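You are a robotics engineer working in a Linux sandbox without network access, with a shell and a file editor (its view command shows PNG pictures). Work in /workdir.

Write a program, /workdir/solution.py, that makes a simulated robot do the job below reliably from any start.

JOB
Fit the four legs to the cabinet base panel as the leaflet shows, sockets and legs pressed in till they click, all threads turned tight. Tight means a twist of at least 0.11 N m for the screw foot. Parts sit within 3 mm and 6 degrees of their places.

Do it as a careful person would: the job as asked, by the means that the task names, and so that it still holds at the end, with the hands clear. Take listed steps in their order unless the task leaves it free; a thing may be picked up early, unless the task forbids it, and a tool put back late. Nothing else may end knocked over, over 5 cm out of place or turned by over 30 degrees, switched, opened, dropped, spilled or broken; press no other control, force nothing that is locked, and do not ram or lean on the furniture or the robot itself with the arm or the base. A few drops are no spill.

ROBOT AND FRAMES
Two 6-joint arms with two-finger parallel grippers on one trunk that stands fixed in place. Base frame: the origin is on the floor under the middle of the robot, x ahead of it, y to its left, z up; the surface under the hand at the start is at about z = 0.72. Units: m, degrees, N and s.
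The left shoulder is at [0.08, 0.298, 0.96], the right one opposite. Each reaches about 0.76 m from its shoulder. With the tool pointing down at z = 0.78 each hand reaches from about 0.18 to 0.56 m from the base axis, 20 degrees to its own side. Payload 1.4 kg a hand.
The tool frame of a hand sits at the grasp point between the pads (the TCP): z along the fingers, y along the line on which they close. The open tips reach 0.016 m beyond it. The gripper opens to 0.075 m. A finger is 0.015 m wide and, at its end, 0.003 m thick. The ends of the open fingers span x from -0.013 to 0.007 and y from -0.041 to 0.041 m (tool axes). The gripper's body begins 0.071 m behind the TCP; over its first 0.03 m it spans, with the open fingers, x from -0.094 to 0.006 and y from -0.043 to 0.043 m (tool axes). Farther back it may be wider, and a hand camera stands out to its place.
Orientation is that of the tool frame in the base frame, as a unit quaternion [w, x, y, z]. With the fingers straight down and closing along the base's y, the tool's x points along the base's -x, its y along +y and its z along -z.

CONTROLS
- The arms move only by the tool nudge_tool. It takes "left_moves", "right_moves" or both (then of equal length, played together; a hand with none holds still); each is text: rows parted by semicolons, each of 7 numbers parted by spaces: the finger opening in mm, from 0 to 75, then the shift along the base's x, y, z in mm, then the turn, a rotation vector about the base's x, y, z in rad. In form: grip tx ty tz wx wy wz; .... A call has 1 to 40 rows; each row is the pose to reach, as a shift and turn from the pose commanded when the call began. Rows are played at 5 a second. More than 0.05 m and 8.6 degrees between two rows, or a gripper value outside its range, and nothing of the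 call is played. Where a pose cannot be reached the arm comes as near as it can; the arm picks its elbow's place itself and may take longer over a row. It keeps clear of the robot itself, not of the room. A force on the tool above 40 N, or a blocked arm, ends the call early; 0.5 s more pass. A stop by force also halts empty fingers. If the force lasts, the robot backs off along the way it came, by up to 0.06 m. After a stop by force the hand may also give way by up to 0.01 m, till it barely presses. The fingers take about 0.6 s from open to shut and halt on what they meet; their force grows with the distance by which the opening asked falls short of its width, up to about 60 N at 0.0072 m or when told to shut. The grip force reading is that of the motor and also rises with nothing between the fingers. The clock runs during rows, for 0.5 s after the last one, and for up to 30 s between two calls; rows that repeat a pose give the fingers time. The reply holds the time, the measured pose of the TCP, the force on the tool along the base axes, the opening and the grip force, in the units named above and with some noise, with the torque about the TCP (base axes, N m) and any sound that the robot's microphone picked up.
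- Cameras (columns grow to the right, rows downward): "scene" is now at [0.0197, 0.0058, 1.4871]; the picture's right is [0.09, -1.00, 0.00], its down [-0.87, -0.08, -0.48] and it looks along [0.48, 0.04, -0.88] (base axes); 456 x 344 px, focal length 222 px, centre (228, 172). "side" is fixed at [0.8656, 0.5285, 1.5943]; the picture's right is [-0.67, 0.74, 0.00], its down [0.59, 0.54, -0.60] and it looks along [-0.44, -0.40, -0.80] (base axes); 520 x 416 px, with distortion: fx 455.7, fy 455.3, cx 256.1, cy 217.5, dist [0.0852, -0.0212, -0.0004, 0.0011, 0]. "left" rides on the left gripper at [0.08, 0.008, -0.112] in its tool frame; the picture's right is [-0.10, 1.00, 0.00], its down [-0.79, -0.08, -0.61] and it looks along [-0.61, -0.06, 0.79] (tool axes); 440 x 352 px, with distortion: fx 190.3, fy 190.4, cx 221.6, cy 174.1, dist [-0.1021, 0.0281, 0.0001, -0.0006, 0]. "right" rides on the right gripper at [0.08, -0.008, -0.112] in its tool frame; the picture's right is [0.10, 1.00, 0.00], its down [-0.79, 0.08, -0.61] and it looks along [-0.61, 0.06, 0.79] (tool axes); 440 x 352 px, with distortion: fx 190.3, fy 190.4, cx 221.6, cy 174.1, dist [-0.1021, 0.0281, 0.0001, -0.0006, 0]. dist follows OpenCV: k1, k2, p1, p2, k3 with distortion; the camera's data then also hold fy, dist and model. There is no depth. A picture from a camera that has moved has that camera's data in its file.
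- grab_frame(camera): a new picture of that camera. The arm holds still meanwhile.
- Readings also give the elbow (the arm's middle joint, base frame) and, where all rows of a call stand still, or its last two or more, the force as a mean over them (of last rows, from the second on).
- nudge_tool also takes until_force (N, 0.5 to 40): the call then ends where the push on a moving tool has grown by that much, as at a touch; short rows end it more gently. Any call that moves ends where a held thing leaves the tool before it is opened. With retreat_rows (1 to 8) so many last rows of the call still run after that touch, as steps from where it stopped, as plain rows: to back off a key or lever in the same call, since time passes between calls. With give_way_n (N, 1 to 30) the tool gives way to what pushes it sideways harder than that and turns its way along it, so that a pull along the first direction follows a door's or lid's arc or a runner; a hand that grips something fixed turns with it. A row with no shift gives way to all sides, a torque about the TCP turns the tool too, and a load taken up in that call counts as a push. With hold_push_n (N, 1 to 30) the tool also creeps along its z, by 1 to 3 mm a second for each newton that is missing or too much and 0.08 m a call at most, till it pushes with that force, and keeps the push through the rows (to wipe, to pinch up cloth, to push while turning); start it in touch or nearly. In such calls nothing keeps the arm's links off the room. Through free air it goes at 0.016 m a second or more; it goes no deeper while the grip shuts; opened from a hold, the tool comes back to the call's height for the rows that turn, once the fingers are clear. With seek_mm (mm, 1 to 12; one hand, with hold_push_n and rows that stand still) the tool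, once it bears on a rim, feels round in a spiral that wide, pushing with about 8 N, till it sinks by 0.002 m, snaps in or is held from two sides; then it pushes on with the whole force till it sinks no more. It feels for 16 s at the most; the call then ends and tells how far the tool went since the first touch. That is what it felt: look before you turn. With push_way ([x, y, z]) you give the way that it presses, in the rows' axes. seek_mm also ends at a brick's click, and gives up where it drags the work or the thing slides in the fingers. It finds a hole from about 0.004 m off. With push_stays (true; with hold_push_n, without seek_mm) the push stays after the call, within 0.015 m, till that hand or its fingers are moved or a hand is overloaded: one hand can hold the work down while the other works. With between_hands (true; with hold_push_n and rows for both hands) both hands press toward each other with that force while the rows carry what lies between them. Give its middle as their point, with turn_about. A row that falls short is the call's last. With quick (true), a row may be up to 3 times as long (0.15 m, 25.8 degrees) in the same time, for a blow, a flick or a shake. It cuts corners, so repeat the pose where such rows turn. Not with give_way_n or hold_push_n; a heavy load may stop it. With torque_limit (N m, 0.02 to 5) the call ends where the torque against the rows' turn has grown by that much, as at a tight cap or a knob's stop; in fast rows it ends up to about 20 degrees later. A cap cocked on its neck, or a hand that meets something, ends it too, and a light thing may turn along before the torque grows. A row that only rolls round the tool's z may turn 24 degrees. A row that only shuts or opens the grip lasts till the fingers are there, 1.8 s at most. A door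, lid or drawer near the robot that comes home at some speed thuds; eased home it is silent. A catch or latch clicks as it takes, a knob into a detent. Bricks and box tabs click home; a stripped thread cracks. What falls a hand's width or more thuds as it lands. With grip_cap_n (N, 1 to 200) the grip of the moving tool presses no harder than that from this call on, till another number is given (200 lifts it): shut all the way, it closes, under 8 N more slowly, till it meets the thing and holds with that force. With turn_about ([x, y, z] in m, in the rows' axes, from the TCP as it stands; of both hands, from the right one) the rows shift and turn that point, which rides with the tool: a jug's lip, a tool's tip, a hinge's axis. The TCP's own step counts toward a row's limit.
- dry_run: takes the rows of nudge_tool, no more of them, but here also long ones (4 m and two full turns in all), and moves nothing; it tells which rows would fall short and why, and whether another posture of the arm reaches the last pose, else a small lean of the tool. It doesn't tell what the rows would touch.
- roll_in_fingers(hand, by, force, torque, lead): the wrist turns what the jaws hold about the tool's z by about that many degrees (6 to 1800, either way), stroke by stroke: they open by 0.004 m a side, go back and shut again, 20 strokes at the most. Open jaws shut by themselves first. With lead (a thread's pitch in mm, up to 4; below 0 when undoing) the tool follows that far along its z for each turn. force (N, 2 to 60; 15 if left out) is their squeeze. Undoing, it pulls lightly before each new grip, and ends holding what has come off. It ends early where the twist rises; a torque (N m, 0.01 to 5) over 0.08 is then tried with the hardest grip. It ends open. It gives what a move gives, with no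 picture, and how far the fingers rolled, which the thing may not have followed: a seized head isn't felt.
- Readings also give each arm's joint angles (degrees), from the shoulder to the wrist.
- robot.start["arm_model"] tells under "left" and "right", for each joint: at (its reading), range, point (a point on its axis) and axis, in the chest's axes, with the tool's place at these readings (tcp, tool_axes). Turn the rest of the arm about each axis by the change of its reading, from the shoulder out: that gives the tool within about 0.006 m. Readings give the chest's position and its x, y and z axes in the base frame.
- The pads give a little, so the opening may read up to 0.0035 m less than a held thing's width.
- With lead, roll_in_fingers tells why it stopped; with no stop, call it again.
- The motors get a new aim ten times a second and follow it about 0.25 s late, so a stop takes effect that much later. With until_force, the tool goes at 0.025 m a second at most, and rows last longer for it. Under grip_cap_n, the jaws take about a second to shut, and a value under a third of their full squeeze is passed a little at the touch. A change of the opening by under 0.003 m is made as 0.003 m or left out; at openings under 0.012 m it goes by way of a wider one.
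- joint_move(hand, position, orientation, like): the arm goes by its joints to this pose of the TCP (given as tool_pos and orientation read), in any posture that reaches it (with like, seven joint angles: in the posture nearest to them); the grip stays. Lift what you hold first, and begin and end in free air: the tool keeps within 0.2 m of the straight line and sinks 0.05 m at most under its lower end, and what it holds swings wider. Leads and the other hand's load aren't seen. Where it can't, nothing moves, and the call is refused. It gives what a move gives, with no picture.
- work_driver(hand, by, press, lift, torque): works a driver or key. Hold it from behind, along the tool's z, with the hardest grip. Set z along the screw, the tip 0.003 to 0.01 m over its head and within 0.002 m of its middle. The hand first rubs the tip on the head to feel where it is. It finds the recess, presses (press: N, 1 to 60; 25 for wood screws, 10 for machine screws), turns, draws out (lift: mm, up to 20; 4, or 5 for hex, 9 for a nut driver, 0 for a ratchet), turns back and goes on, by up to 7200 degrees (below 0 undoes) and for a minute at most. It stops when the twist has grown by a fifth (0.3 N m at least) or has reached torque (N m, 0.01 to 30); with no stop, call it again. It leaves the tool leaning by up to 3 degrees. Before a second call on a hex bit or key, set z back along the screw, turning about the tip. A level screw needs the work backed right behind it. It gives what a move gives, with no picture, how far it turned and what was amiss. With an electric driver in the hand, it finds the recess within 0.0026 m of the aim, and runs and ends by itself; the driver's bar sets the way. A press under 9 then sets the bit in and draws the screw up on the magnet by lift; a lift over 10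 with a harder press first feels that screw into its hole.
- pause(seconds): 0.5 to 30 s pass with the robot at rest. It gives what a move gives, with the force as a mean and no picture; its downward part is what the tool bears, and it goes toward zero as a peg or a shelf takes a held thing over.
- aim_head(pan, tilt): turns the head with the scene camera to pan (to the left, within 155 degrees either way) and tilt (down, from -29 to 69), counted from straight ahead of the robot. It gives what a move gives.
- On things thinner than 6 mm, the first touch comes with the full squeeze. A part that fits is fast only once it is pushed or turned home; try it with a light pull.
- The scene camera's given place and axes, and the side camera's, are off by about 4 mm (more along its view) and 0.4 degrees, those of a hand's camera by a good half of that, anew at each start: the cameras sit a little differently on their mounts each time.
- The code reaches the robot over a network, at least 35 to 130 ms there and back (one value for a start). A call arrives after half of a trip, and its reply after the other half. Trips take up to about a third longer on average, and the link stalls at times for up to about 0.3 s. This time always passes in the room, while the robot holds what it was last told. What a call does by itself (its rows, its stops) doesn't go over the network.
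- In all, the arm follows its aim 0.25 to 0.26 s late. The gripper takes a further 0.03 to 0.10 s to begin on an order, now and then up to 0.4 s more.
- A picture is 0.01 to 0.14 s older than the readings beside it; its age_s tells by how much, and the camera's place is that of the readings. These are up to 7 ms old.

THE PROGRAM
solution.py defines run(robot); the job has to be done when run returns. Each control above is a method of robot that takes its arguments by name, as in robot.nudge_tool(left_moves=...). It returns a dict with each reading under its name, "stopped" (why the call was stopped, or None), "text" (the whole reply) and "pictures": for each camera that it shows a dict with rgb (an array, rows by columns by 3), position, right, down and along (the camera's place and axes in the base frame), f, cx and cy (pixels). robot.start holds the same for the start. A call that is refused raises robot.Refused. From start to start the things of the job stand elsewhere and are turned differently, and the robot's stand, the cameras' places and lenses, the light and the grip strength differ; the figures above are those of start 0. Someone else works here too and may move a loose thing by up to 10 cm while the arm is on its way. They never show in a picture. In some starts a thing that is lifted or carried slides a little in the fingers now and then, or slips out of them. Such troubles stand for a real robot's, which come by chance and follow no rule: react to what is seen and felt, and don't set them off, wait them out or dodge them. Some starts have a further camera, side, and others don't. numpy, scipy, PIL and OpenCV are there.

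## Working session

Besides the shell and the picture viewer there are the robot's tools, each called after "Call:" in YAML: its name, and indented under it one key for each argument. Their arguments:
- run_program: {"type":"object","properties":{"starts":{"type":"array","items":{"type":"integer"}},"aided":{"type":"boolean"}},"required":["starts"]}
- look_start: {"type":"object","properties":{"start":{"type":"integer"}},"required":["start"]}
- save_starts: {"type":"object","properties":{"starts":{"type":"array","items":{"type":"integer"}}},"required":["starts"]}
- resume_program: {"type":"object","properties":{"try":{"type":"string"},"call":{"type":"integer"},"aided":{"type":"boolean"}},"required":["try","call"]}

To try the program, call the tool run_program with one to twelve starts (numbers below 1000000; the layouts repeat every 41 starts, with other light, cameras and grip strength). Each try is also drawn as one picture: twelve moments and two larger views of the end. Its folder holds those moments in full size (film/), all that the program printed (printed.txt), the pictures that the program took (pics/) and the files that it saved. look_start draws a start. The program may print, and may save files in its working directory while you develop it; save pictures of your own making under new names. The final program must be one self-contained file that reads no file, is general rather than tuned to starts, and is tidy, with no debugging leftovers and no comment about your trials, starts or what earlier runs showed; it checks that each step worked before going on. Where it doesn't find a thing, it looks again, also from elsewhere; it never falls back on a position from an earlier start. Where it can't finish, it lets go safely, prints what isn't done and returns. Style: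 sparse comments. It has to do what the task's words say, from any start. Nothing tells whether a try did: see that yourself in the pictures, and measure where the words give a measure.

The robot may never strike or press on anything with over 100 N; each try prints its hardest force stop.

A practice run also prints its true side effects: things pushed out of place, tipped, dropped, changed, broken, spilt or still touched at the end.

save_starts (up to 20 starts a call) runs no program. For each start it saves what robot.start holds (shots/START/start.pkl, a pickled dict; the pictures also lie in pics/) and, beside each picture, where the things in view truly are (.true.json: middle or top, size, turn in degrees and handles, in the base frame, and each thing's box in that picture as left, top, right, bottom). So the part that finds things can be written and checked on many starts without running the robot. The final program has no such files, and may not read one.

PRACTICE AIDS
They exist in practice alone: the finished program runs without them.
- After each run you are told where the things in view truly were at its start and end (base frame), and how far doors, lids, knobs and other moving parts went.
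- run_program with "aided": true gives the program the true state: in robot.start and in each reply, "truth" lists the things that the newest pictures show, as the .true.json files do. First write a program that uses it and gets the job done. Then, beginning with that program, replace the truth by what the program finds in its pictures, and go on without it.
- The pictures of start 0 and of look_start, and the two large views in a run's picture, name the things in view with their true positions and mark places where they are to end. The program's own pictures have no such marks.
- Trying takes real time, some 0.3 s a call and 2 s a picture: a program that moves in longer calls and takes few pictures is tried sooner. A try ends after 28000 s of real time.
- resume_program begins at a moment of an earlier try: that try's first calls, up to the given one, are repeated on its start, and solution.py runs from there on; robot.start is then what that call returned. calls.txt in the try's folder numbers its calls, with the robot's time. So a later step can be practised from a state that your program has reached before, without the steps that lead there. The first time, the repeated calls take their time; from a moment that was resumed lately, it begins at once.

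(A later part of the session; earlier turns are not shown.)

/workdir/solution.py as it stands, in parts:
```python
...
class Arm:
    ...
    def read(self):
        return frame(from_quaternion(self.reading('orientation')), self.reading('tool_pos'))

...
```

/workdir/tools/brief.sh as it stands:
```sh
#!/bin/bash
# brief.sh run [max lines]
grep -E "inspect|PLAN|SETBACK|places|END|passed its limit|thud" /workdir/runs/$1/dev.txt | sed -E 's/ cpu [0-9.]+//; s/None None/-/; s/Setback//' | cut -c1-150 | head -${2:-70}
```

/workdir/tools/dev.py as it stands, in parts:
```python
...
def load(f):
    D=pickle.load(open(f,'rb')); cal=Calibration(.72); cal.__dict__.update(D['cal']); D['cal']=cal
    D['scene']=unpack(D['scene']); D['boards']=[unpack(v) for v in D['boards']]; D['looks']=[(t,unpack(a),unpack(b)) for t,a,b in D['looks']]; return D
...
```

```bash
cd /workdir; cat src/j_hands.py src/k_job.py
```

```text
# ---------------------------------------------------------------- handling

# Where to try a part that lands on the rim: along the camera's line of sight, and across it.
FEELING = 0.0018 * np.array([(0, 0), (1, 0), (-1, 0), (0, 1), (0, -1), (0, 0), (2, 0), (-2, 0),
                             (1.2, 1), (-1.2, -1), (1.2, -1), (-1.2, 1)])
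# How a part may have swung in the fingers, give or take (degrees), and the share of outline that rules it out.
SWINGS = (0, 0.2, 0.75), (0, 4, 0.6), (-12, 4, 0.6), (12, 4, 0.6)


def confirm(arm, part):
    """Look at the part once more. Corrects its pose and tells whether it is still there."""
    view, body = arm.look(part.slab), Body(part.shape, part.pose)
    prior = close_to(part.pose, 0.001, 0.001, (0.1 if part.plumb else 1) * RAD)
    seen = share(fit_body(body, [view], arm.rig.bodies(part), prior, (6, 4, 3, 2, 2))) > 0.4
    if seen:
        part.pose = body.pose
    return seen


def after_contact(arm, slab):
    calibration = arm.rig.calibration
    calibration.jolt(arm.side)
    for i in range(3):
        if i == slab or calibration.slab(i).distance(arm.pose[:3, 3]) < 0.05:
            calibration.loosen(i, 0.0015, 0.7 * RAD)


def descend(arm, tool):
    """Go the last stretch slowly, and give up at a touch."""
    arm.line(backed(tool, 0.025), step=0.012)
    for force in (12, 18):
        reply = arm.line(tool, step=0.005, until_force=force)
        if not reply['stopped'] or np.linalg.norm(gap(arm.pose, tool)[:3]) < 0.002:
            return arm.settle(tool)
    raise Setback('the fingers met something on their way down')


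def comes_free(arm):
    """Pull the held part up a little. Where the panel comes along, put it back."""
    calibration, start, height = arm.rig.calibration, arm.read, arm.pose[2, 3]
    arm.follow([shift(z=0.015) @ start], step=0.003)
    before = calibration.x.copy(), calibration.cov.copy()
    if share(arm.snap().support.get(0, (20, 20))) > 0.5 and arm.pose[2, 3] > height + 0.009:
        return True
    calibration.x, calibration.cov = before
    arm.follow([start], step=0.003)
    return False


def take(arm, part, hold):
    rig, shape = arm.rig, part.shape
    try:
        for _ in range(2):
            arm.travel(backed(part.pose @ hold, HOVER), WIDTH[shape] + SPARE)
            if not confirm(arm, part):
                raise Setback(f'the {shape.name} is not where it was seen')
            if np.linalg.norm(gap(arm.pose, backed(part.pose @ hold, HOVER))[:3]) < 0.01:
                break
        descend(arm, part.pose @ hold)
        confirm(arm, part)
    finally:
        rig.parts.remove(part)
    arm.settle(part.pose @ hold, 0.001)
    pose = inv(arm.pose) @ part.pose
    arm.set_grip(0, grip_cap_n=200)
    width = PLATE_WIDTH if shape is SOCKET and carry(hold, PAD)[2] < -0.02 else WIDTH[shape]
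    if abs(arm.opening + 0.001 - width) > 0.004:
        raise Setback(f'the fingers did not close on the {shape.name} as they should')
    point = carry(pose, hold[:3, 3] * UP)
    centred = shift(y=-point[1]) @ swing(np.cross(pose[:3, 2], unit(pose[:3, 2] * [1, 0, 1])), point)
    arm.held = Body(shape, centred @ pose)
    after_contact(arm, part.slab)
    place = rig.place_of(part)
    if place and place.seat is not None and not comes_free(arm):
        let_go(arm, place)
        raise Setback(f'the {shape.name} is in its seat already')
    arm.line(shift(z=0.045) @ arm.pose, step=0.012)
    look_in_hand(arm)


def look_in_hand(arm, slab=None):
    """Tell whether the held part shows, and note how it sits: it may have slid or swung, but stays between the pads."""
    view, guess, others = arm.look(slab), arm.held.pose, arm.rig.bodies()
    point = carry(inv(guess), PAD) * UP
    view.held = []

    def fit(start, axes, spread, swung):
        def prior(pose):
            P = inv(view.tool) @ pose
            slide = rotate(view.tool, carry(P, point) - carry(guess, point)) @ axes / spread
            spun = dot(gap(guess, P)[3:], guess[:3, 2]) / (2.5 * RAD)
            return np.r_[slide, (P - guess)[:3, 2] / swung, spun, carry(P, point)[1] / 0.0005, P[1, 2] / (0.7 * RAD)]

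        body = Body(arm.held.shape, start)
        return fit_body(body, [view], others, prior, (5, 3, 2, 2)), inv(view.tool) @ body.pose

    sight = leaning(unit(carry(view.tool, PAD) - view.eye))
    held, pose = fit(view.tool @ guess, sight, [0.001, 0.001, 0.0002], 0.2 * RAD)
    change = rotate(view.tool, carry(pose, point) - carry(guess, point))
    sagged = np.linalg.norm(change) > 0.0015 and change[2] < 0
    for (swung, play, enough), sag in product(SWINGS, (0, 0.006, 0.012, 0.018)):
        if sagged or share(held) < enough:
            start = shift(z=-sag) @ view.tool @ swing([0, swung * RAD, 0], PAD) @ guess
            slid = fit(start, np.eye(3), [0.0007, 0.0007, 0.004 + sag / 2], play * RAD)
            if share(slid[0]) > share(held) + (-0.03 if sagged else 0.07):
                held, pose = slid
            sagged = False
    if share(held) > 0.35:
        arm.held = Body(arm.held.shape, pose)
    return share(held) > 0.35


def above(arm, goal, height):
    """The tool pose that holds the part so high over its goal."""
    return shift(z=height) @ goal.pose @ inv(arm.held.pose)


def push_down(arm, force, rows, **options):
    return arm.play([arm.read] * rows, hold_push_n=force, push_way=[0, 0, -1], **options)


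def set_in(arm, goal):
    """Lower the held part into its seat; where it lands on the rim, try again a little to one side."""
    entry, clicks, rim = ENTRY[goal.shape], arm.rig.clicks, ENTRY[goal.shape]
    arm.travel(above(arm, goal, entry + 0.025))
    if not look_in_hand(arm, 0):
        raise Setback(f'the {goal.shape.name} cannot be made out in the hand')
    for ahead, aside in FEELING:
        arm.line(above(arm, goal, entry + 0.005), step=0.012)
        look_in_hand(arm, 0)
        sight = unit((goal.middle - carry(arm.pose, arm.mount[:3, 3])) * [1, 1, 0])
        arm.settle(shift(*ahead * sight + aside * np.cross(UP, sight)) @ above(arm, goal, entry + 0.003), 0.0005)
        for force, rows in ((4, 8 + round(entry / 0.003)), (9, 5)):
            push_down(arm, force, rows)
            *off, height = gap(goal.pose, arm.pose @ arm.held.pose)[:3]
            if (height < rim - 0.67 * entry and np.hypot(*off) < 0.0045) or arm.rig.clicks > clicks:
                return
        rim = max(rim, height)
        arm.line(shift(z=0.02) @ arm.pose, step=0.008)
        after_contact(arm, 0)
    raise Setback(f'the {goal.shape.name} did not go in')


def lean(arm, posture, give, before, force):
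    """Go from one downward force to another, each joint led by as much as it will give, so that the push stays plumb."""
    aims = arm.chain.forward(posture + np.outer(np.linspace(before, force, abs(force - before) // 3 + 2), give))[0]
    return arm.play([*aims[1:], aims[-1]], start=aims[0])


def press_home(arm, clicks):
    posture, force = arm.chain.inverse(arm.read), 0
    give = arm.chain.give(posture, (arm.read @ arm.held.pose)[:3, 3])
    while arm.rig.clicks == clicks and force < 48:
        before, force = force, max(force + 6, 12)
        if lean(arm, posture, give, before, force)['stopped']:
            break
    else:
        lean(arm, posture, give, force, 0)
    push_down(arm, 1, 5)
    if arm.rig.clicks == clicks and comes_free(arm):
        arm.line(shift(z=0.035) @ arm.pose, step=0.008)
        after_contact(arm, 0)
        raise Setback(f'the {arm.held.shape.name} did not click')


def let_go(arm, goal):
    arm.held, goal.fast = None, goal.seat is not None and goal.shape is not FOOT
    arm.rig.parts.append(goal)
    arm.set_grip(WIDTH[goal.shape] + SPARE)
    arm.line(backed(arm.pose, 0.045), step=0.015)
    after_contact(arm, goal.slab)


def set_down(arm, goal):
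    """Stand or lay the held part on the table, then see how it has come to rest."""
    arm.travel(above(arm, goal, 0.03))
    look_in_hand(arm)
    if not arm.line(above(arm, goal, 0.005), step=0.005, until_force=18)['stopped']:
        arm.settle(above(arm, goal, 0.004), 0.001)
    push_down(arm, 2, 8)
    let_go(arm, goal)
    arm.rig.parts.remove(goal)
    inspect(arm.rig, goal.middle * [1, 1, 0] + (arm.rig.calibration.table + 0.022) * UP)


def dislodge(arm, part, path):
    """Ease a part that no grasp fits out of its corner, then see where it has come to rest."""
    place, stroke = part.middle + gap(path[1], path[-1])[:3], inv(part.pose) @ path
    try:
        arm.travel(backed(path[0], HOVER), OPEN)
        if not confirm(arm, part):
            raise Setback(f'the {part.shape.name} is not where it was seen')
        arm.set_grip(0, grip_cap_n=12)
        descend(arm, part.pose @ stroke[0])
        arm.line(part.pose @ stroke[-1], step=0.004, until_force=15)
    finally:
        arm.rig.parts.remove(part)
    arm.line(backed(arm.pose, HOVER), step=0.015)
    after_contact(arm, part.slab)
    inspect(arm.rig, place)


def carry_out(move):
    if isinstance(move, Push):
        return dislodge(move.arm, move.part, move.path)
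    arm, goal = move.arm, move.goal
    take(arm, move.part, move.hold)
    if goal.seat is None:
        return set_down(arm, goal)
    clicks = arm.rig.clicks
    set_in(arm, goal)
    if goal.shape is not FOOT:
        press_home(arm, clicks)
    let_go(arm, goal)


# ---------------------------------------------------------------- screwing

THREAD = THREAD_TURNS * 2 * np.pi


def sunk(angle):
    return shift(z=-LEAD * np.asarray(angle) / (2 * np.pi))


def note_turn(foot, turned):
    foot.pose = sunk(min(turned, THREAD) - min(foot.turned, THREAD)) @ foot.pose
    foot.turned = turned


def best_stroke(rig, foot):
    """Arm, pitch, first azimuth and length of the best clockwise stroke at a foot."""
    step, best = 5 * RAD, (-np.inf, None)
    azimuths, pitches = np.arange(72) * step, np.arange(0, 56, 5) * RAD
    lowest = Body(FOOT, sunk(THREAD - min(foot.turned, THREAD)) @ foot.pose)
    for arm in rig.arms:
        tools = lowest.pose @ shift(z=-0.002) @ grasp(FOOT, azimuths[None], pitches[:, None])
        for pitch, costs in zip(pitches, hand_cost(rig, arm, lowest, tools, foot, (0, 0.012))):
            for low, count in ((low, count) for low in range(72) for count in range(6, 33)):
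                worst = costs[np.arange(low, low + count + 1) % 72].max()
                worth = np.log(count) - 0.3 * worst - 1.5 * max(pitch - 42 * RAD, 0)
                if worst < DEAR and worth > best[0]:
                    best = worth, (arm, pitch, (low + count) * step, count * step)
    if best[1] is None:
        raise Setback('no room to turn the foot')
    return best[1]


def twist(arm, foot, angle, step, torque, drift=0 * UP):
    """Turn the gripped foot clockwise, following its thread. Gives the angle made and whether the twist rose."""
    start, steps = arm.pose, np.linspace(0, angle, 40)[1:]
    poses = frame(p=np.outer(steps, drift)) @ sunk(steps) @ swing(np.outer(-steps, UP), foot.pose[:3, 3]) @ start
    reply = arm.line(*poses, angle=step, torque_limit=torque)
    turned = -gap(start, arm.pose)[5]
    note_turn(foot, foot.turned + turned)
    return turned, 'torque' in str(reply['stopped'])


def thread_left(arm, foot):
    """The angle by which a foot is still to be turned, judged by its height in a picture."""
    view, body = arm.look(0), Body(FOOT, foot.pose)
    home = sunk(THREAD - min(foot.turned, THREAD)) @ foot.pose
    fits = []
    for height in (0, 0.004, 0.008):
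        body.pose = shift(z=height) @ home
        held = fit_body(body, [view], arm.rig.bodies(foot), close_to(body.pose, 0.0005, 0.003, 0.2 * RAD), (3, 2, 2))
        fits.append((share(held), (body.pose - home)[2, 3] / LEAD * 2 * np.pi))
    if max(fits)[0] < 0.25:
        arm.rig.parts.remove(foot)
        raise Setback('the foot is not in its leg')
    return max(fits)[1]


def screw_tight(rig, foot):
    """Turn the foot stroke by stroke till it is down and withstands a second, slow twist."""
    arm, pitch, first, length = best_stroke(rig, foot)
    opening, jams = WIDTH[FOOT] + SPARE + 0.003, 0

    def tool(azimuth):
        return foot.pose @ shift(z=-0.002) @ grasp(FOOT, azimuth, pitch)

    arm.travel(backed(tool(first), 0.025), opening)
    seen = THREAD - thread_left(arm, foot)
    if abs(seen - foot.turned) > 240 * RAD:
        note_turn(foot, max(seen, 0))
    descend(arm, tool(first))
    arm.look(0)
    home = arm.to_read(tool(first))
    while foot.turned < 1.7 * THREAD and jams < 4:
        # The hand's circle is not quite true and may drag the loose panel, so each stroke aims back at where it lay.
        drift = np.clip(gap(arm.to_read(tool(first)), home)[:3], -0.01, 0.01) * [1, 1, 0] / length
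        arm.settle(tool(first))
        arm.set_grip(0, grip_cap_n=12)
        if abs(arm.opening - WIDTH[FOOT]) > 0.005:
            arm.set_grip(opening)
            break
        slow = foot.turned + length > THREAD - 30 * RAD
        turned, rose = twist(arm, foot, length, (4 if slow else 8) * RAD, 0.2, drift)
        stuck = False
        if rose and length - turned > 6 * RAD:
            more, rose = twist(arm, foot, 8 * RAD, 1 * RAD, 0.1)
            turned, stuck = turned + more, rose and more < 3 * RAD
        arm.set_grip(opening)
        after_contact(arm, 0)
        if stuck and thread_left(arm, foot) < (360 if foot.turned > THREAD - 90 * RAD else 120) * RAD:
            foot.fast = True
            arm.line(backed(arm.pose, 0.04), step=0.015)
            return
        jams += stuck
        way_back = np.linspace(turned, 0, 30)
        arm.line(*frame(p=np.outer(way_back, drift)) @ tool(first - way_back))
        arm.look(0)
    raise Setback('the foot does not get tight')


# ---------------------------------------------------------------- the job

PATIENCE = 9


def put_aside(arm):
    """Free the hand of its part on the nearest spot where it can be set down, or failing that right below."""
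    rig, shape, options = arm.rig, arm.held.shape, []
    for spot in free_spots(rig, None):
        for tilt in REST_TILTS[shape]:
            for heading in AZIMUTHS[::4] if tilt else [0]:
                rest = resting(rig, shape, spot, tilt * RAD, heading)
                costs = hand_cost(rig, arm, rest, rest.pose @ spin(AZIMUTHS) @ inv(arm.held.pose), None) + tilt
                options.append((costs.min(), rest.pose @ spin(AZIMUTHS[costs.argmin()])))
    try:
        set_down(arm, Part(shape, min(options, key=lambda option: option[0])[1], rig.calibration))
    finally:
        arm.held = None


def withdraw(arm):
    """Lower anything that the fingers hold unawares till it rests, open them, and come up out of whatever is near."""
    if not arm.held and arm.grip == 0:
        for _ in range(3 if arm.opening > 0.003 else 0):
            height = arm.pose[2, 3]
            push_down(arm, 2, 25)
            if arm.pose[2, 3] > height - 0.05:
                break
        arm.set_grip(WIDTH[FOOT] + SPARE, grip_cap_n=200)
    if not arm.parked and arm.pose[2, 3] < arm.rig.calibration.table + 0.16:
        arm.line(backed(arm.pose, HOVER), step=0.01, until_force=20)


def undone(rig):
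    fitted = [part.shape for part in rig.parts if part.fast]
    return {shape: 4 - fitted.count(shape) for shape in SET_HEIGHT if fitted.count(shape) < 4}


def advance(rig):
    """Do the next thing that is due."""
    for arm in rig.arms:
        if arm.held:
            return put_aside(arm)
    if rig.unsure:
        return survey(rig)
    for part in rig.parts:
        if part.seat is not None and not part.fast:
            return screw_tight(rig, part)
    shape = next(iter(undone(rig)))
    if not any(part.shape is shape and part.seat is None for part in rig.parts):
        raise Setback(f'no {shape.name} is to be seen')
    carry_out(plan(rig, shape))
    rig.unsure = bool(rig.missing())


def work(rig):
    setbacks, troubled = 0, False
    for step in range(120):
        try:
            if troubled:
                troubled = False
                for arm in rig.arms:
                    withdraw(arm)
            due = undone(rig)
            if (due and setbacks < PATIENCE and step < 110) or any(arm.held for arm in rig.arms):
                advance(rig)
                setbacks = setbacks if undone(rig) == due else 0
                continue
            for arm in rig.arms:
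                arm.park()
            break
        except (Setback, rig.robot.Refused, ValueError, cv2.error) as trouble:
            print('Setback:', trouble)
            setbacks, troubled, rig.unsure = setbacks + 1, True, True
            rig.muddled |= setbacks % 4 == 0
    left = ', '.join(f'{count} {shape.name}(s)' for shape, count in undone(rig).items())
    print(f'Not fitted: {left}.' if left else 'All sockets and legs have clicked and all feet are tight.')


def run(robot):
    work(Rig(robot))
```

```bash
cd /workdir; for r in 471 462 526; do echo == $r; grep -nE "SETBACK|passed its limit|thud|END" runs/041_start$r/dev.txt | cut -c1-200; done; tools/brief.sh 041_start471 60; cat tools/build.py
```

```text
== 471
16:77 171s SETBACK Setback('the fingers did not close on the socket as they should')
232:1122 1782s END real 2228
== 462
41:173 300s SETBACK Setback('the socket is not where it was seen')
223:1180 1814s END real 2281
== 526
101:420 681s SETBACK Setback('the leg is not where it was seen')
246:1254 1991s END real 2588
12 24s places 1 lsf 0:0.98/103 1:0.85/130
22 40s places 2 llsff 0:0.88/132 2:0.82/135
30 56s inspect [0.352, 0.169, 0.742] socket[0.349, 0.161, 0.738]/0 0.78 TRUE[-1.   0.6  0.7] tilt 0 est 0.0
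38 81s inspect [0.426, -0.292, 0.756] socket[0.425, -0.296, 0.757]/0 0.81 TRUE[-0.3 -1.3  0.5] tilt 0 est 0.0
47 111s inspect [0.574, 0.247, 0.742] foot[0.571, 0.244, 0.738]/56 0.75 TRUE[ 0.   1.3 -0.7] tilt 56 est 55.8
56 135s inspect [0.568, 0.358, 0.742] leg[0.593, 0.364, 0.736]/90 0.76 TRUE[-0.5  1.4  0.1] tilt 90 est 90.0
56 135s PLAN right socket[0.349, 0.161, 0.738]/0 -> 2 socket[0.544, -0.012, 0.747]/0 cost 1.07 pitch 25 tool tilts [25, 25]
77 171s SETBACK ('the fingers did not close on the socket as they should')
92 201s inspect [0.345, 0.147, 0.742] socket[0.347, 0.147, 0.739]/26 0.82 TRUE[-0.8  0.8 -0.4] tilt 26 est 25.8
92 201s PLAN left socket[0.347, 0.147, 0.739]/26 -> 2 socket[0.543, -0.013, 0.747]/0 cost 1.01 pitch 30 tool tilts [10, 30]
132 265s PLAN right socket[0.532, -0.397, 0.756]/0 -> 0 socket[0.525, -0.273, 0.747]/0 cost 0.01 pitch 0 tool tilts [0, 0]
167 319s PLAN left socket[0.505, 0.113, 0.756]/0 -> 3 socket[0.421, -0.004, 0.747]/0 cost 0.10 pitch 10 tool tilts [10, 10]
213 381s PLAN right socket[0.425, -0.298, 0.757]/0 -> 1 socket[0.403, -0.264, 0.747]/0 cost 0.00 pitch 0 tool tilts [0, 0]
256 439s PLAN left leg[0.593, 0.364, 0.736]/90 -> 2 leg[0.544, -0.013, 0.786]/0 cost 4.21 pitch -55 tool tilts [35, 55]
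339 555s PLAN left leg[0.428, 0.288, 0.768]/3 -> 3 leg[0.424, -0.003, 0.786]/0 cost 0.09 pitch -5 tool tilts [2, 5]
383 618s PLAN right leg[0.554, -0.572, 0.768]/0 -> 0 leg[0.527, -0.272, 0.786]/0 cost 0.73 pitch 25 tool tilts [25, 25]
428 680s PLAN right leg[0.474, -0.583, 0.768]/0 -> 1 leg[0.404, -0.263, 0.786]/0 cost 0.07 pitch -5 tool tilts [5, 5]
472 741s PLAN left foot[0.571, 0.244, 0.738]/56 -> None foot[0.26, 0.04, 0.738]/55 cost 1.30 pitch 75 tool tilts [20, 20]
515 808s inspect [0.26, 0.04, 0.743] foot[0.267, 0.041, 0.739]/55 0.89 TRUE[-1.4 -2.4 -1.4] tilt 55 est 54.8
515 808s PLAN left foot[0.267, 0.041, 0.739]/55 -> 2 foot[0.547, -0.013, 0.835]/0 cost 0.93 pitch 40 tool tilts [15, 40]
718 1141s PLAN left foot[0.426, 0.201, 0.745]/0 -> 3 foot[0.423, -0.003, 0.835]/0 cost 0.61 pitch -5 tool tilts [5, 5]
851 1362s PLAN right foot[0.543, -0.485, 0.744]/0 -> 0 foot[0.528, -0.273, 0.835]/0 cost 0.71 pitch -5 tool tilts [5, 5]
997 1581s PLAN right foot[0.464, -0.495, 0.744]/0 -> 1 foot[0.404, -0.263, 0.835]/0 cost 0.34 pitch 0 tool tilts [0, 0]
1122 1782s END real 2228
import glob,sys
src=''.join(open(f).read() for f in sorted(glob.glob('/workdir/src/[a-y]_*.py')))
open('/workdir/lib.py','w').write(src)
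if len(sys.argv)>1:
    extra=''.join(open(f).read() for f in sys.argv[1:] if f!='final')
    open('/workdir/solution.py','w').write(src+extra)
```

```bash
cd /workdir; sed -n 8,24p runs/041_start471/dev.txt | cut -c1-260; grep -nE "^ *(6[0-9]|7[0-9]) " runs/041_start471/calls.txt | cut -c1-200 | head -40
```

```text
43 104s   look 0:0.96/119 1:0.96/88 2:0.57/27
47 111s inspect [0.574, 0.247, 0.742] foot[0.571, 0.244, 0.738]/56 0.75 TRUE[ 0.   1.3 -0.7] tilt 56 est 55.8
53 126s   look 0:0.93/122 1:0.96/96 2:0.35/48
56 135s inspect [0.568, 0.358, 0.742] leg[0.593, 0.364, 0.736]/90 0.76 TRUE[-0.5  1.4  0.1] tilt 90 est 90.0
56 135s -- state 56 real 243
56 135s PLAN right socket[0.349, 0.161, 0.738]/0 -> 2 socket[0.544, -0.012, 0.747]/0 cost 1.07 pitch 25 tool tilts [25, 25] cpu 6.2
62 155s   confirm True 0.66/133 [-1.6 -0.6  0.5  0.   0.  -0.8] TRUE[-0.5 -0.3  0.3] tilt 0 est 0.0
73 167s   confirm False 0.26/121 [ 0.  0. -0.  0.  0.  0.] TRUE[0.7 1.7 1.3] tilt 7 est 0.0
77 171s SETBACK Setback('the fingers did not close on the socket as they should')
77 171s   push (empty) 2
83 184s -- state 83 real 310
86 190s overview 0:0.98/240 1:0.97/145 2:0.87/137 missing ['socket']
92 201s inspect [0.345, 0.147, 0.742] socket[0.347, 0.147, 0.739]/26 0.82 TRUE[-0.8  0.8 -0.4] tilt 26 est 25.8
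92 201s -- state 92 real 335
92 201s PLAN left socket[0.347, 0.147, 0.739]/26 -> 2 socket[0.543, -0.013, 0.747]/0 cost 1.01 pitch 30 tool tilts [10, 30] cpu 6.7
95 219s   confirm True 0.75/127 [ 0.1 -0.3  0.2  0.1  0.2 -0.4] TRUE[-0.8  1.  -0.5] tilt 26 est 25.9
104 228s   confirm True 0.78/113 [ 0.1  0.2  0.   0.5 -0.2  0.5] TRUE[-0.8  0.7 -0.6] tilt 26 est 26.4
60:60 154.3 s pause
61:61 155.4 s pause
62:62 155.5 s grab_frame
63:63 156.8 s nudge_tool
64:64 157.8 s pause
65:65 159.8 s nudge_tool
66:66 160.9 s pause
67:67 161.7 s nudge_tool
68:68 162.8 s pause
69:69 163.6 s nudge_tool
70:70 164.7 s pause
71:71 165.5 s nudge_tool
72:72 166.6 s pause
73:73 166.7 s grab_frame
74:74 167.6 s nudge_tool
75:75 168.7 s pause
76:76 170.2 s nudge_tool
77:77 171.2 s pause
78:78 176.8 s nudge_tool
79:79 177.9 s pause
```

```bash
cd /workdir; cat tools/x_log.py | head -150; cat tools/show.py
```

```text
class Logged:
    def __init__(self, robot):
        self.robot, self.start, self.Refused, self.log, self.offset = robot, robot.start, robot.Refused, [('start', {}, robot.start)], 0

    @property
    def count(self):
        return self.offset + len(self.log) - 1

    def __getattr__(self, name):
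        def call(**k):
            try:
                o = getattr(self.robot, name)(**k)
            except self.Refused as e:
                self.log.append((name, k, str(e)))
                raise
            self.log.append((name, k, o))
            return o
        return call


def _named():
    return {k: v for k, v in globals().items() if isinstance(v, (Shape, type)) and getattr(v, '__module__', None) == __name__}


def _dump(thing, path):
    import pickle
    names = {id(v): k for k, v in _named().items()}

    class P(pickle.Pickler):
        def persistent_id(self, o):
            return 'robot' if isinstance(o, Logged) else names.get(id(o))

        def reducer_override(self, o):
            if isinstance(o, View):
                d = {k: v for k, v in vars(o).items() if k not in ('grey', 'tones', 'maps', 'rgb', 'grain')}
                return (View, (dict(rgb=o.rgb.astype(np.uint8), f=1, cx=0, cy=0, right=[1, 0, 0], down=[0, 1, 0], along=[0, 0, 1], position=[0, 0, 0]),), d)
            if id(type(o)) in names:
                return (object.__new__, (type(o),), vars(o)) if not isinstance(o, Exception) else NotImplemented
            return NotImplemented
    with open(path, 'wb') as f:
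        P(f).dump(thing)


def _load(path, robot=None):
    import pickle

    class U(pickle.Unpickler):
        def persistent_load(self, k):
            return robot if k == 'robot' else globals()[k]
    return U(open(path, 'rb')).load()


def checkpoint(rig, name='', **more):
    _dump((rig, more), f'state_{rig.robot.count}.pkl')
    print(f'[checkpoint {name}: call {rig.robot.count}, t={rig.last["time_s"]:.0f}]')


def restore(robot, folder, call):
    robot.offset = call
    return _load(f'/workdir/runs/{folder}/state_{call}.pkl', robot)


def logged(job):
    def run(robot):
        import pickle
        np.set_printoptions(suppress=True, precision=2, linewidth=200)
        r = Logged(robot)
        try:
            job(r)
        finally:
            pickle.dump(r.log, open('log.pkl', 'wb'))
    return run
import sys
sys.path.insert(0,'/workdir/tools')
import dev, lib
from dev import *
exec(open('/workdir/tools/x_log.py').read(), vars(lib))
def view(run,n): return lib._load(glob.glob(f'/workdir/runs/{run}*/view_{int(n):03d}.pkl')[0])
def state(run,n): return lib._load(glob.glob(f'/workdir/runs/{run}*/state_{n}.pkl')[0])[0]
if __name__=='__main__':
    half=float(sys.argv[3]) if len(sys.argv)>3 else .06
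    size=int(sys.argv[4]) if len(sys.argv)>4 else 300
    ims=[]
    for n in sys.argv[2].split(','):
        label,v,bodies=view(sys.argv[1],n)
        if half==0 or label in('look','overview'):
            c=carry(v.pose,[0,0,1]); ims.append(crop(v,bodies,c,220/v.focal[0],size,label=f'{n} {label}'))
        else: ims.append(crop(v,bodies,bodies[0].middle,half,size,label=f'{n} {label}'))
    sheet(ims,min(len(ims),1560//size))
```

```bash
cd /workdir; ls runs/041_start471/view_0[5-9]*; python3 tools/show.py 041_start471 62,73 0.07 500; python3 - <<'E'
import pickle,numpy as np
np.set_printoptions(suppress=True,precision=4,linewidth=200)
log=pickle.load(open('/workdir/runs/041_start471/log.pkl','rb'))
for i in range(61,80):
    n,k,o=log[i]
    print(i,n,{a:b for a,b in k.items() if 'moves' not in a},o.get('stopped'),o.get('right_tool_pos'),o.get('right_contact_force'),o.get('right_gripper_width'),o.get('heard'))
    if 'truth' in o and n=='grab_frame':
        for t in o['truth']:
            if 'socket' in str(t.get('name')): print('    ',t)
E
```

```text
runs/041_start471/view_050.pkl
runs/041_start471/view_053.pkl
runs/041_start471/view_056.pkl
runs/041_start471/view_062.pkl
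runs/041_start471/view_073.pkl
runs/041_start471/view_086.pkl
runs/041_start471/view_089.pkl
runs/041_start471/view_092.pkl
runs/041_start471/view_095.pkl
61 pause {'seconds': 0.5} None [0.3438, 0.163, 0.8009] [0.7, -1.3, 0.4] 0.054 None
62 grab_frame {'camera': 'right'} None None None None None
     {'name': 'leg socket', 'centre': [0.348, 0.154, 0.739], 'size': [0.056, 0.046, 0.038], 'yaw': 165.0, 'tilt': 0, 'foot_top_z': [0.72, 0.758]}
     {'name': 'leg socket', 'centre': [0.505, 0.107, 0.756], 'size': [0.056, 0.046, 0.038], 'yaw': 0.0, 'tilt': 0, 'foot_top_z': [0.737, 0.775]}
     {'name': 'leg socket', 'centre': [0.531, -0.405, 0.756], 'size': [0.056, 0.046, 0.038], 'yaw': -173.0, 'tilt': 0, 'foot_top_z': [0.737, 0.775]}
     {'name': 'leg socket', 'centre': [0.424, -0.305, 0.757], 'size': [0.056, 0.046, 0.038], 'yaw': 74.0, 'tilt': 0, 'foot_top_z': [0.738, 0.776]}
63 nudge_tool {} None [0.3374, 0.1665, 0.7898] [0.5, 0.4, 1.1] 0.054 None
64 pause {'seconds': 0.5} None [0.3373, 0.1665, 0.7898] [0.1, -0.8, 1.7] 0.054 None
65 nudge_tool {'until_force': 12} None [0.3351, 0.1663, 0.7639] [-1.5, -1.9, 1.7] 0.054 None
66 pause {'seconds': 0.5} None [0.3351, 0.1663, 0.7639] [-1.0, -1.8, 1.9] 0.054 None
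67 nudge_tool {} None [0.3351, 0.1663, 0.7639] [-1.4, -3.1, 1.4] 0.054 None
68 pause {'seconds': 0.5} None [0.3351, 0.1663, 0.7639] [-0.2, -2.0, 2.0] 0.054 None
69 nudge_tool {} None [0.337, 0.1672, 0.764] [-3.3, -4.2, -0.8] 0.054 None
70 pause {'seconds': 0.5} None [0.337, 0.1673, 0.7641] [-2.3, -4.1, 0.8] 0.054 None
71 nudge_tool {} None [0.337, 0.1673, 0.7641] [-1.1, -4.0, 1.4] 0.054 None
72 pause {'seconds': 0.5} None [0.337, 0.1673, 0.7641] [-1.8, -3.5, 1.0] 0.054 None
73 grab_frame {'camera': 'right'} None None None None None
     {'name': 'leg socket', 'centre': [0.349, 0.156, 0.74], 'size': [0.056, 0.046, 0.038], 'yaw': 165.0, 'tilt': 7, 'foot_top_z': [0.717, 0.762]}
     {'name': 'leg socket', 'centre': [0.505, 0.107, 0.756], 'size': [0.056, 0.046, 0.038], 'yaw': 0.0, 'tilt': 0, 'foot_top_z': [0.737, 0.775]}
     {'name': 'leg socket', 'centre': [0.531, -0.405, 0.756], 'size': [0.056, 0.046, 0.038], 'yaw': -173.0, 'tilt': 0, 'foot_top_z': [0.737, 0.775]}
     {'name': 'leg socket', 'centre': [0.424, -0.305, 0.757], 'size': [0.056, 0.046, 0.038], 'yaw': 74.0, 'tilt': 0, 'foot_top_z': [0.738, 0.776]}
74 nudge_tool {} None [0.338, 0.1668, 0.7638] [2.0, 3.9, 0.0] 0.054 None
75 pause {'seconds': 0.5} None [0.3379, 0.1667, 0.7636] [1.2, 2.2, 0.9] 0.054 None
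76 nudge_tool {'grip_cap_n': 200} None [0.3374, 0.1659, 0.7633] [0.5, 0.1, 2.6] 0.052 None
77 pause {'seconds': 0.5} None [0.3374, 0.1659, 0.7635] [1.1, 1.7, 2.5] 0.0519 None
78 nudge_tool {'hold_push_n': 2, 'push_way': [0, 0, -1]} None [0.3377, 0.1658, 0.7627] [-1.5, -1.6, 5.6] 0.0517 None
79 pause {'seconds': 0.5} None [0.3377, 0.1659, 0.7627] [-1.5, -2.0, 6.4] 0.0517 None
```

View /workdir/v/a.png

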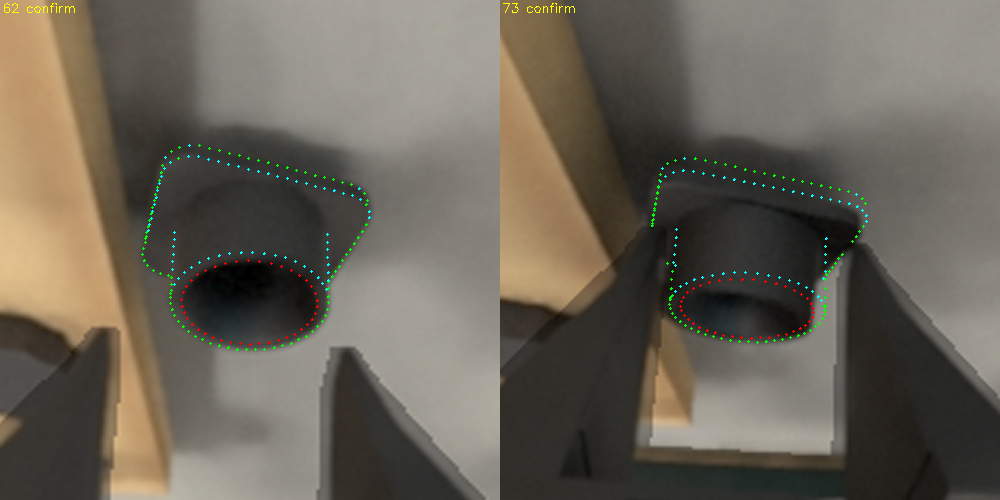

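```bash
cd /workdir; python3 tools/build.py final; python3 - <<'E'
import ast,re,collections
src=open('/workdir/solution.py').read()
t=ast.parse(src)
defs=[]
for n in ast.walk(t):
    if isinstance(n,(ast.FunctionDef,ast.ClassDef)): defs.append(n.name)
for n in t.body:
    if isinstance(n,ast.Assign):
        for x in ast.walk(n.targets[0]):
            if isinstance(x,ast.Name): defs.append(x.id)
for d in sorted(set(defs)):
    if len(re.findall(r'\b'+d+r'\b',src))<2: print('unused',d)
# attributes stored but never loaded
st=collections.Counter(); ld=collections.Counter()
for n in ast.walk(t):
    if isinstance(n,ast.Attribute):
        (st if isinstance(n.ctx,ast.Store) else ld)[n.attr]+=1
print('attrs never read',[a for a in st if a not in ld])
# unused args / locals
for f in ast.walk(t):
    if isinstance(f,ast.FunctionDef):
        names=collections.Counter(x.id for x in ast.walk(f) if isinstance(x,ast.Name) and isinstance(x.ctx,ast.Load))
        for a in f.args.args:
            if a.arg not in names and a.arg!='self': print('unused arg',f.name,a.arg)
        for x in ast.walk(f):
            if isinstance(x,ast.Name) and isinstance(x.ctx,ast.Store) and x.id not in names and x.id!='_': print('unused local',f.name,x.id)
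print(len(src.splitlines()),'lines; longest',max(map(len,src.splitlines())))
E
grep -nE "open\(|truth|pickle|print\(" solution.py; grep -n "#" solution.py | grep -v -- "-----"; cp solution.py bak/final_1.py
```

```text
unused run
attrs never read []
unused arg edges eye
2068 lines; longest 135
2060:            print('Setback:', trouble)
2064:    print(f'Not fitted: {left}.' if left else 'All sockets and legs have clicked and all feet are tight.')
227:# How an edge shows: weights of the rise in (grey, red less blue) going outward; zeros for either way.
347:# In the leaflet's order: a part's top over the panel once it is set in, and how deep it has gone in by then.
353:# A finger in slices, tool axes: z, x of its near and far edge, thickness.
704:        # With the hand pointing down the fingertips read about right, so the mount makes up for the wrist's offsets.
1675:# Where to try a part that lands on the rim: along the camera's line of sight, and across it.
1678:# How a part may have swung in the fingers, give or take (degrees), and the share of outline that rules it out.
1962:        # The hand's circle is not quite true and may drag the loose panel, so each stroke aims back at where it lay.
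```

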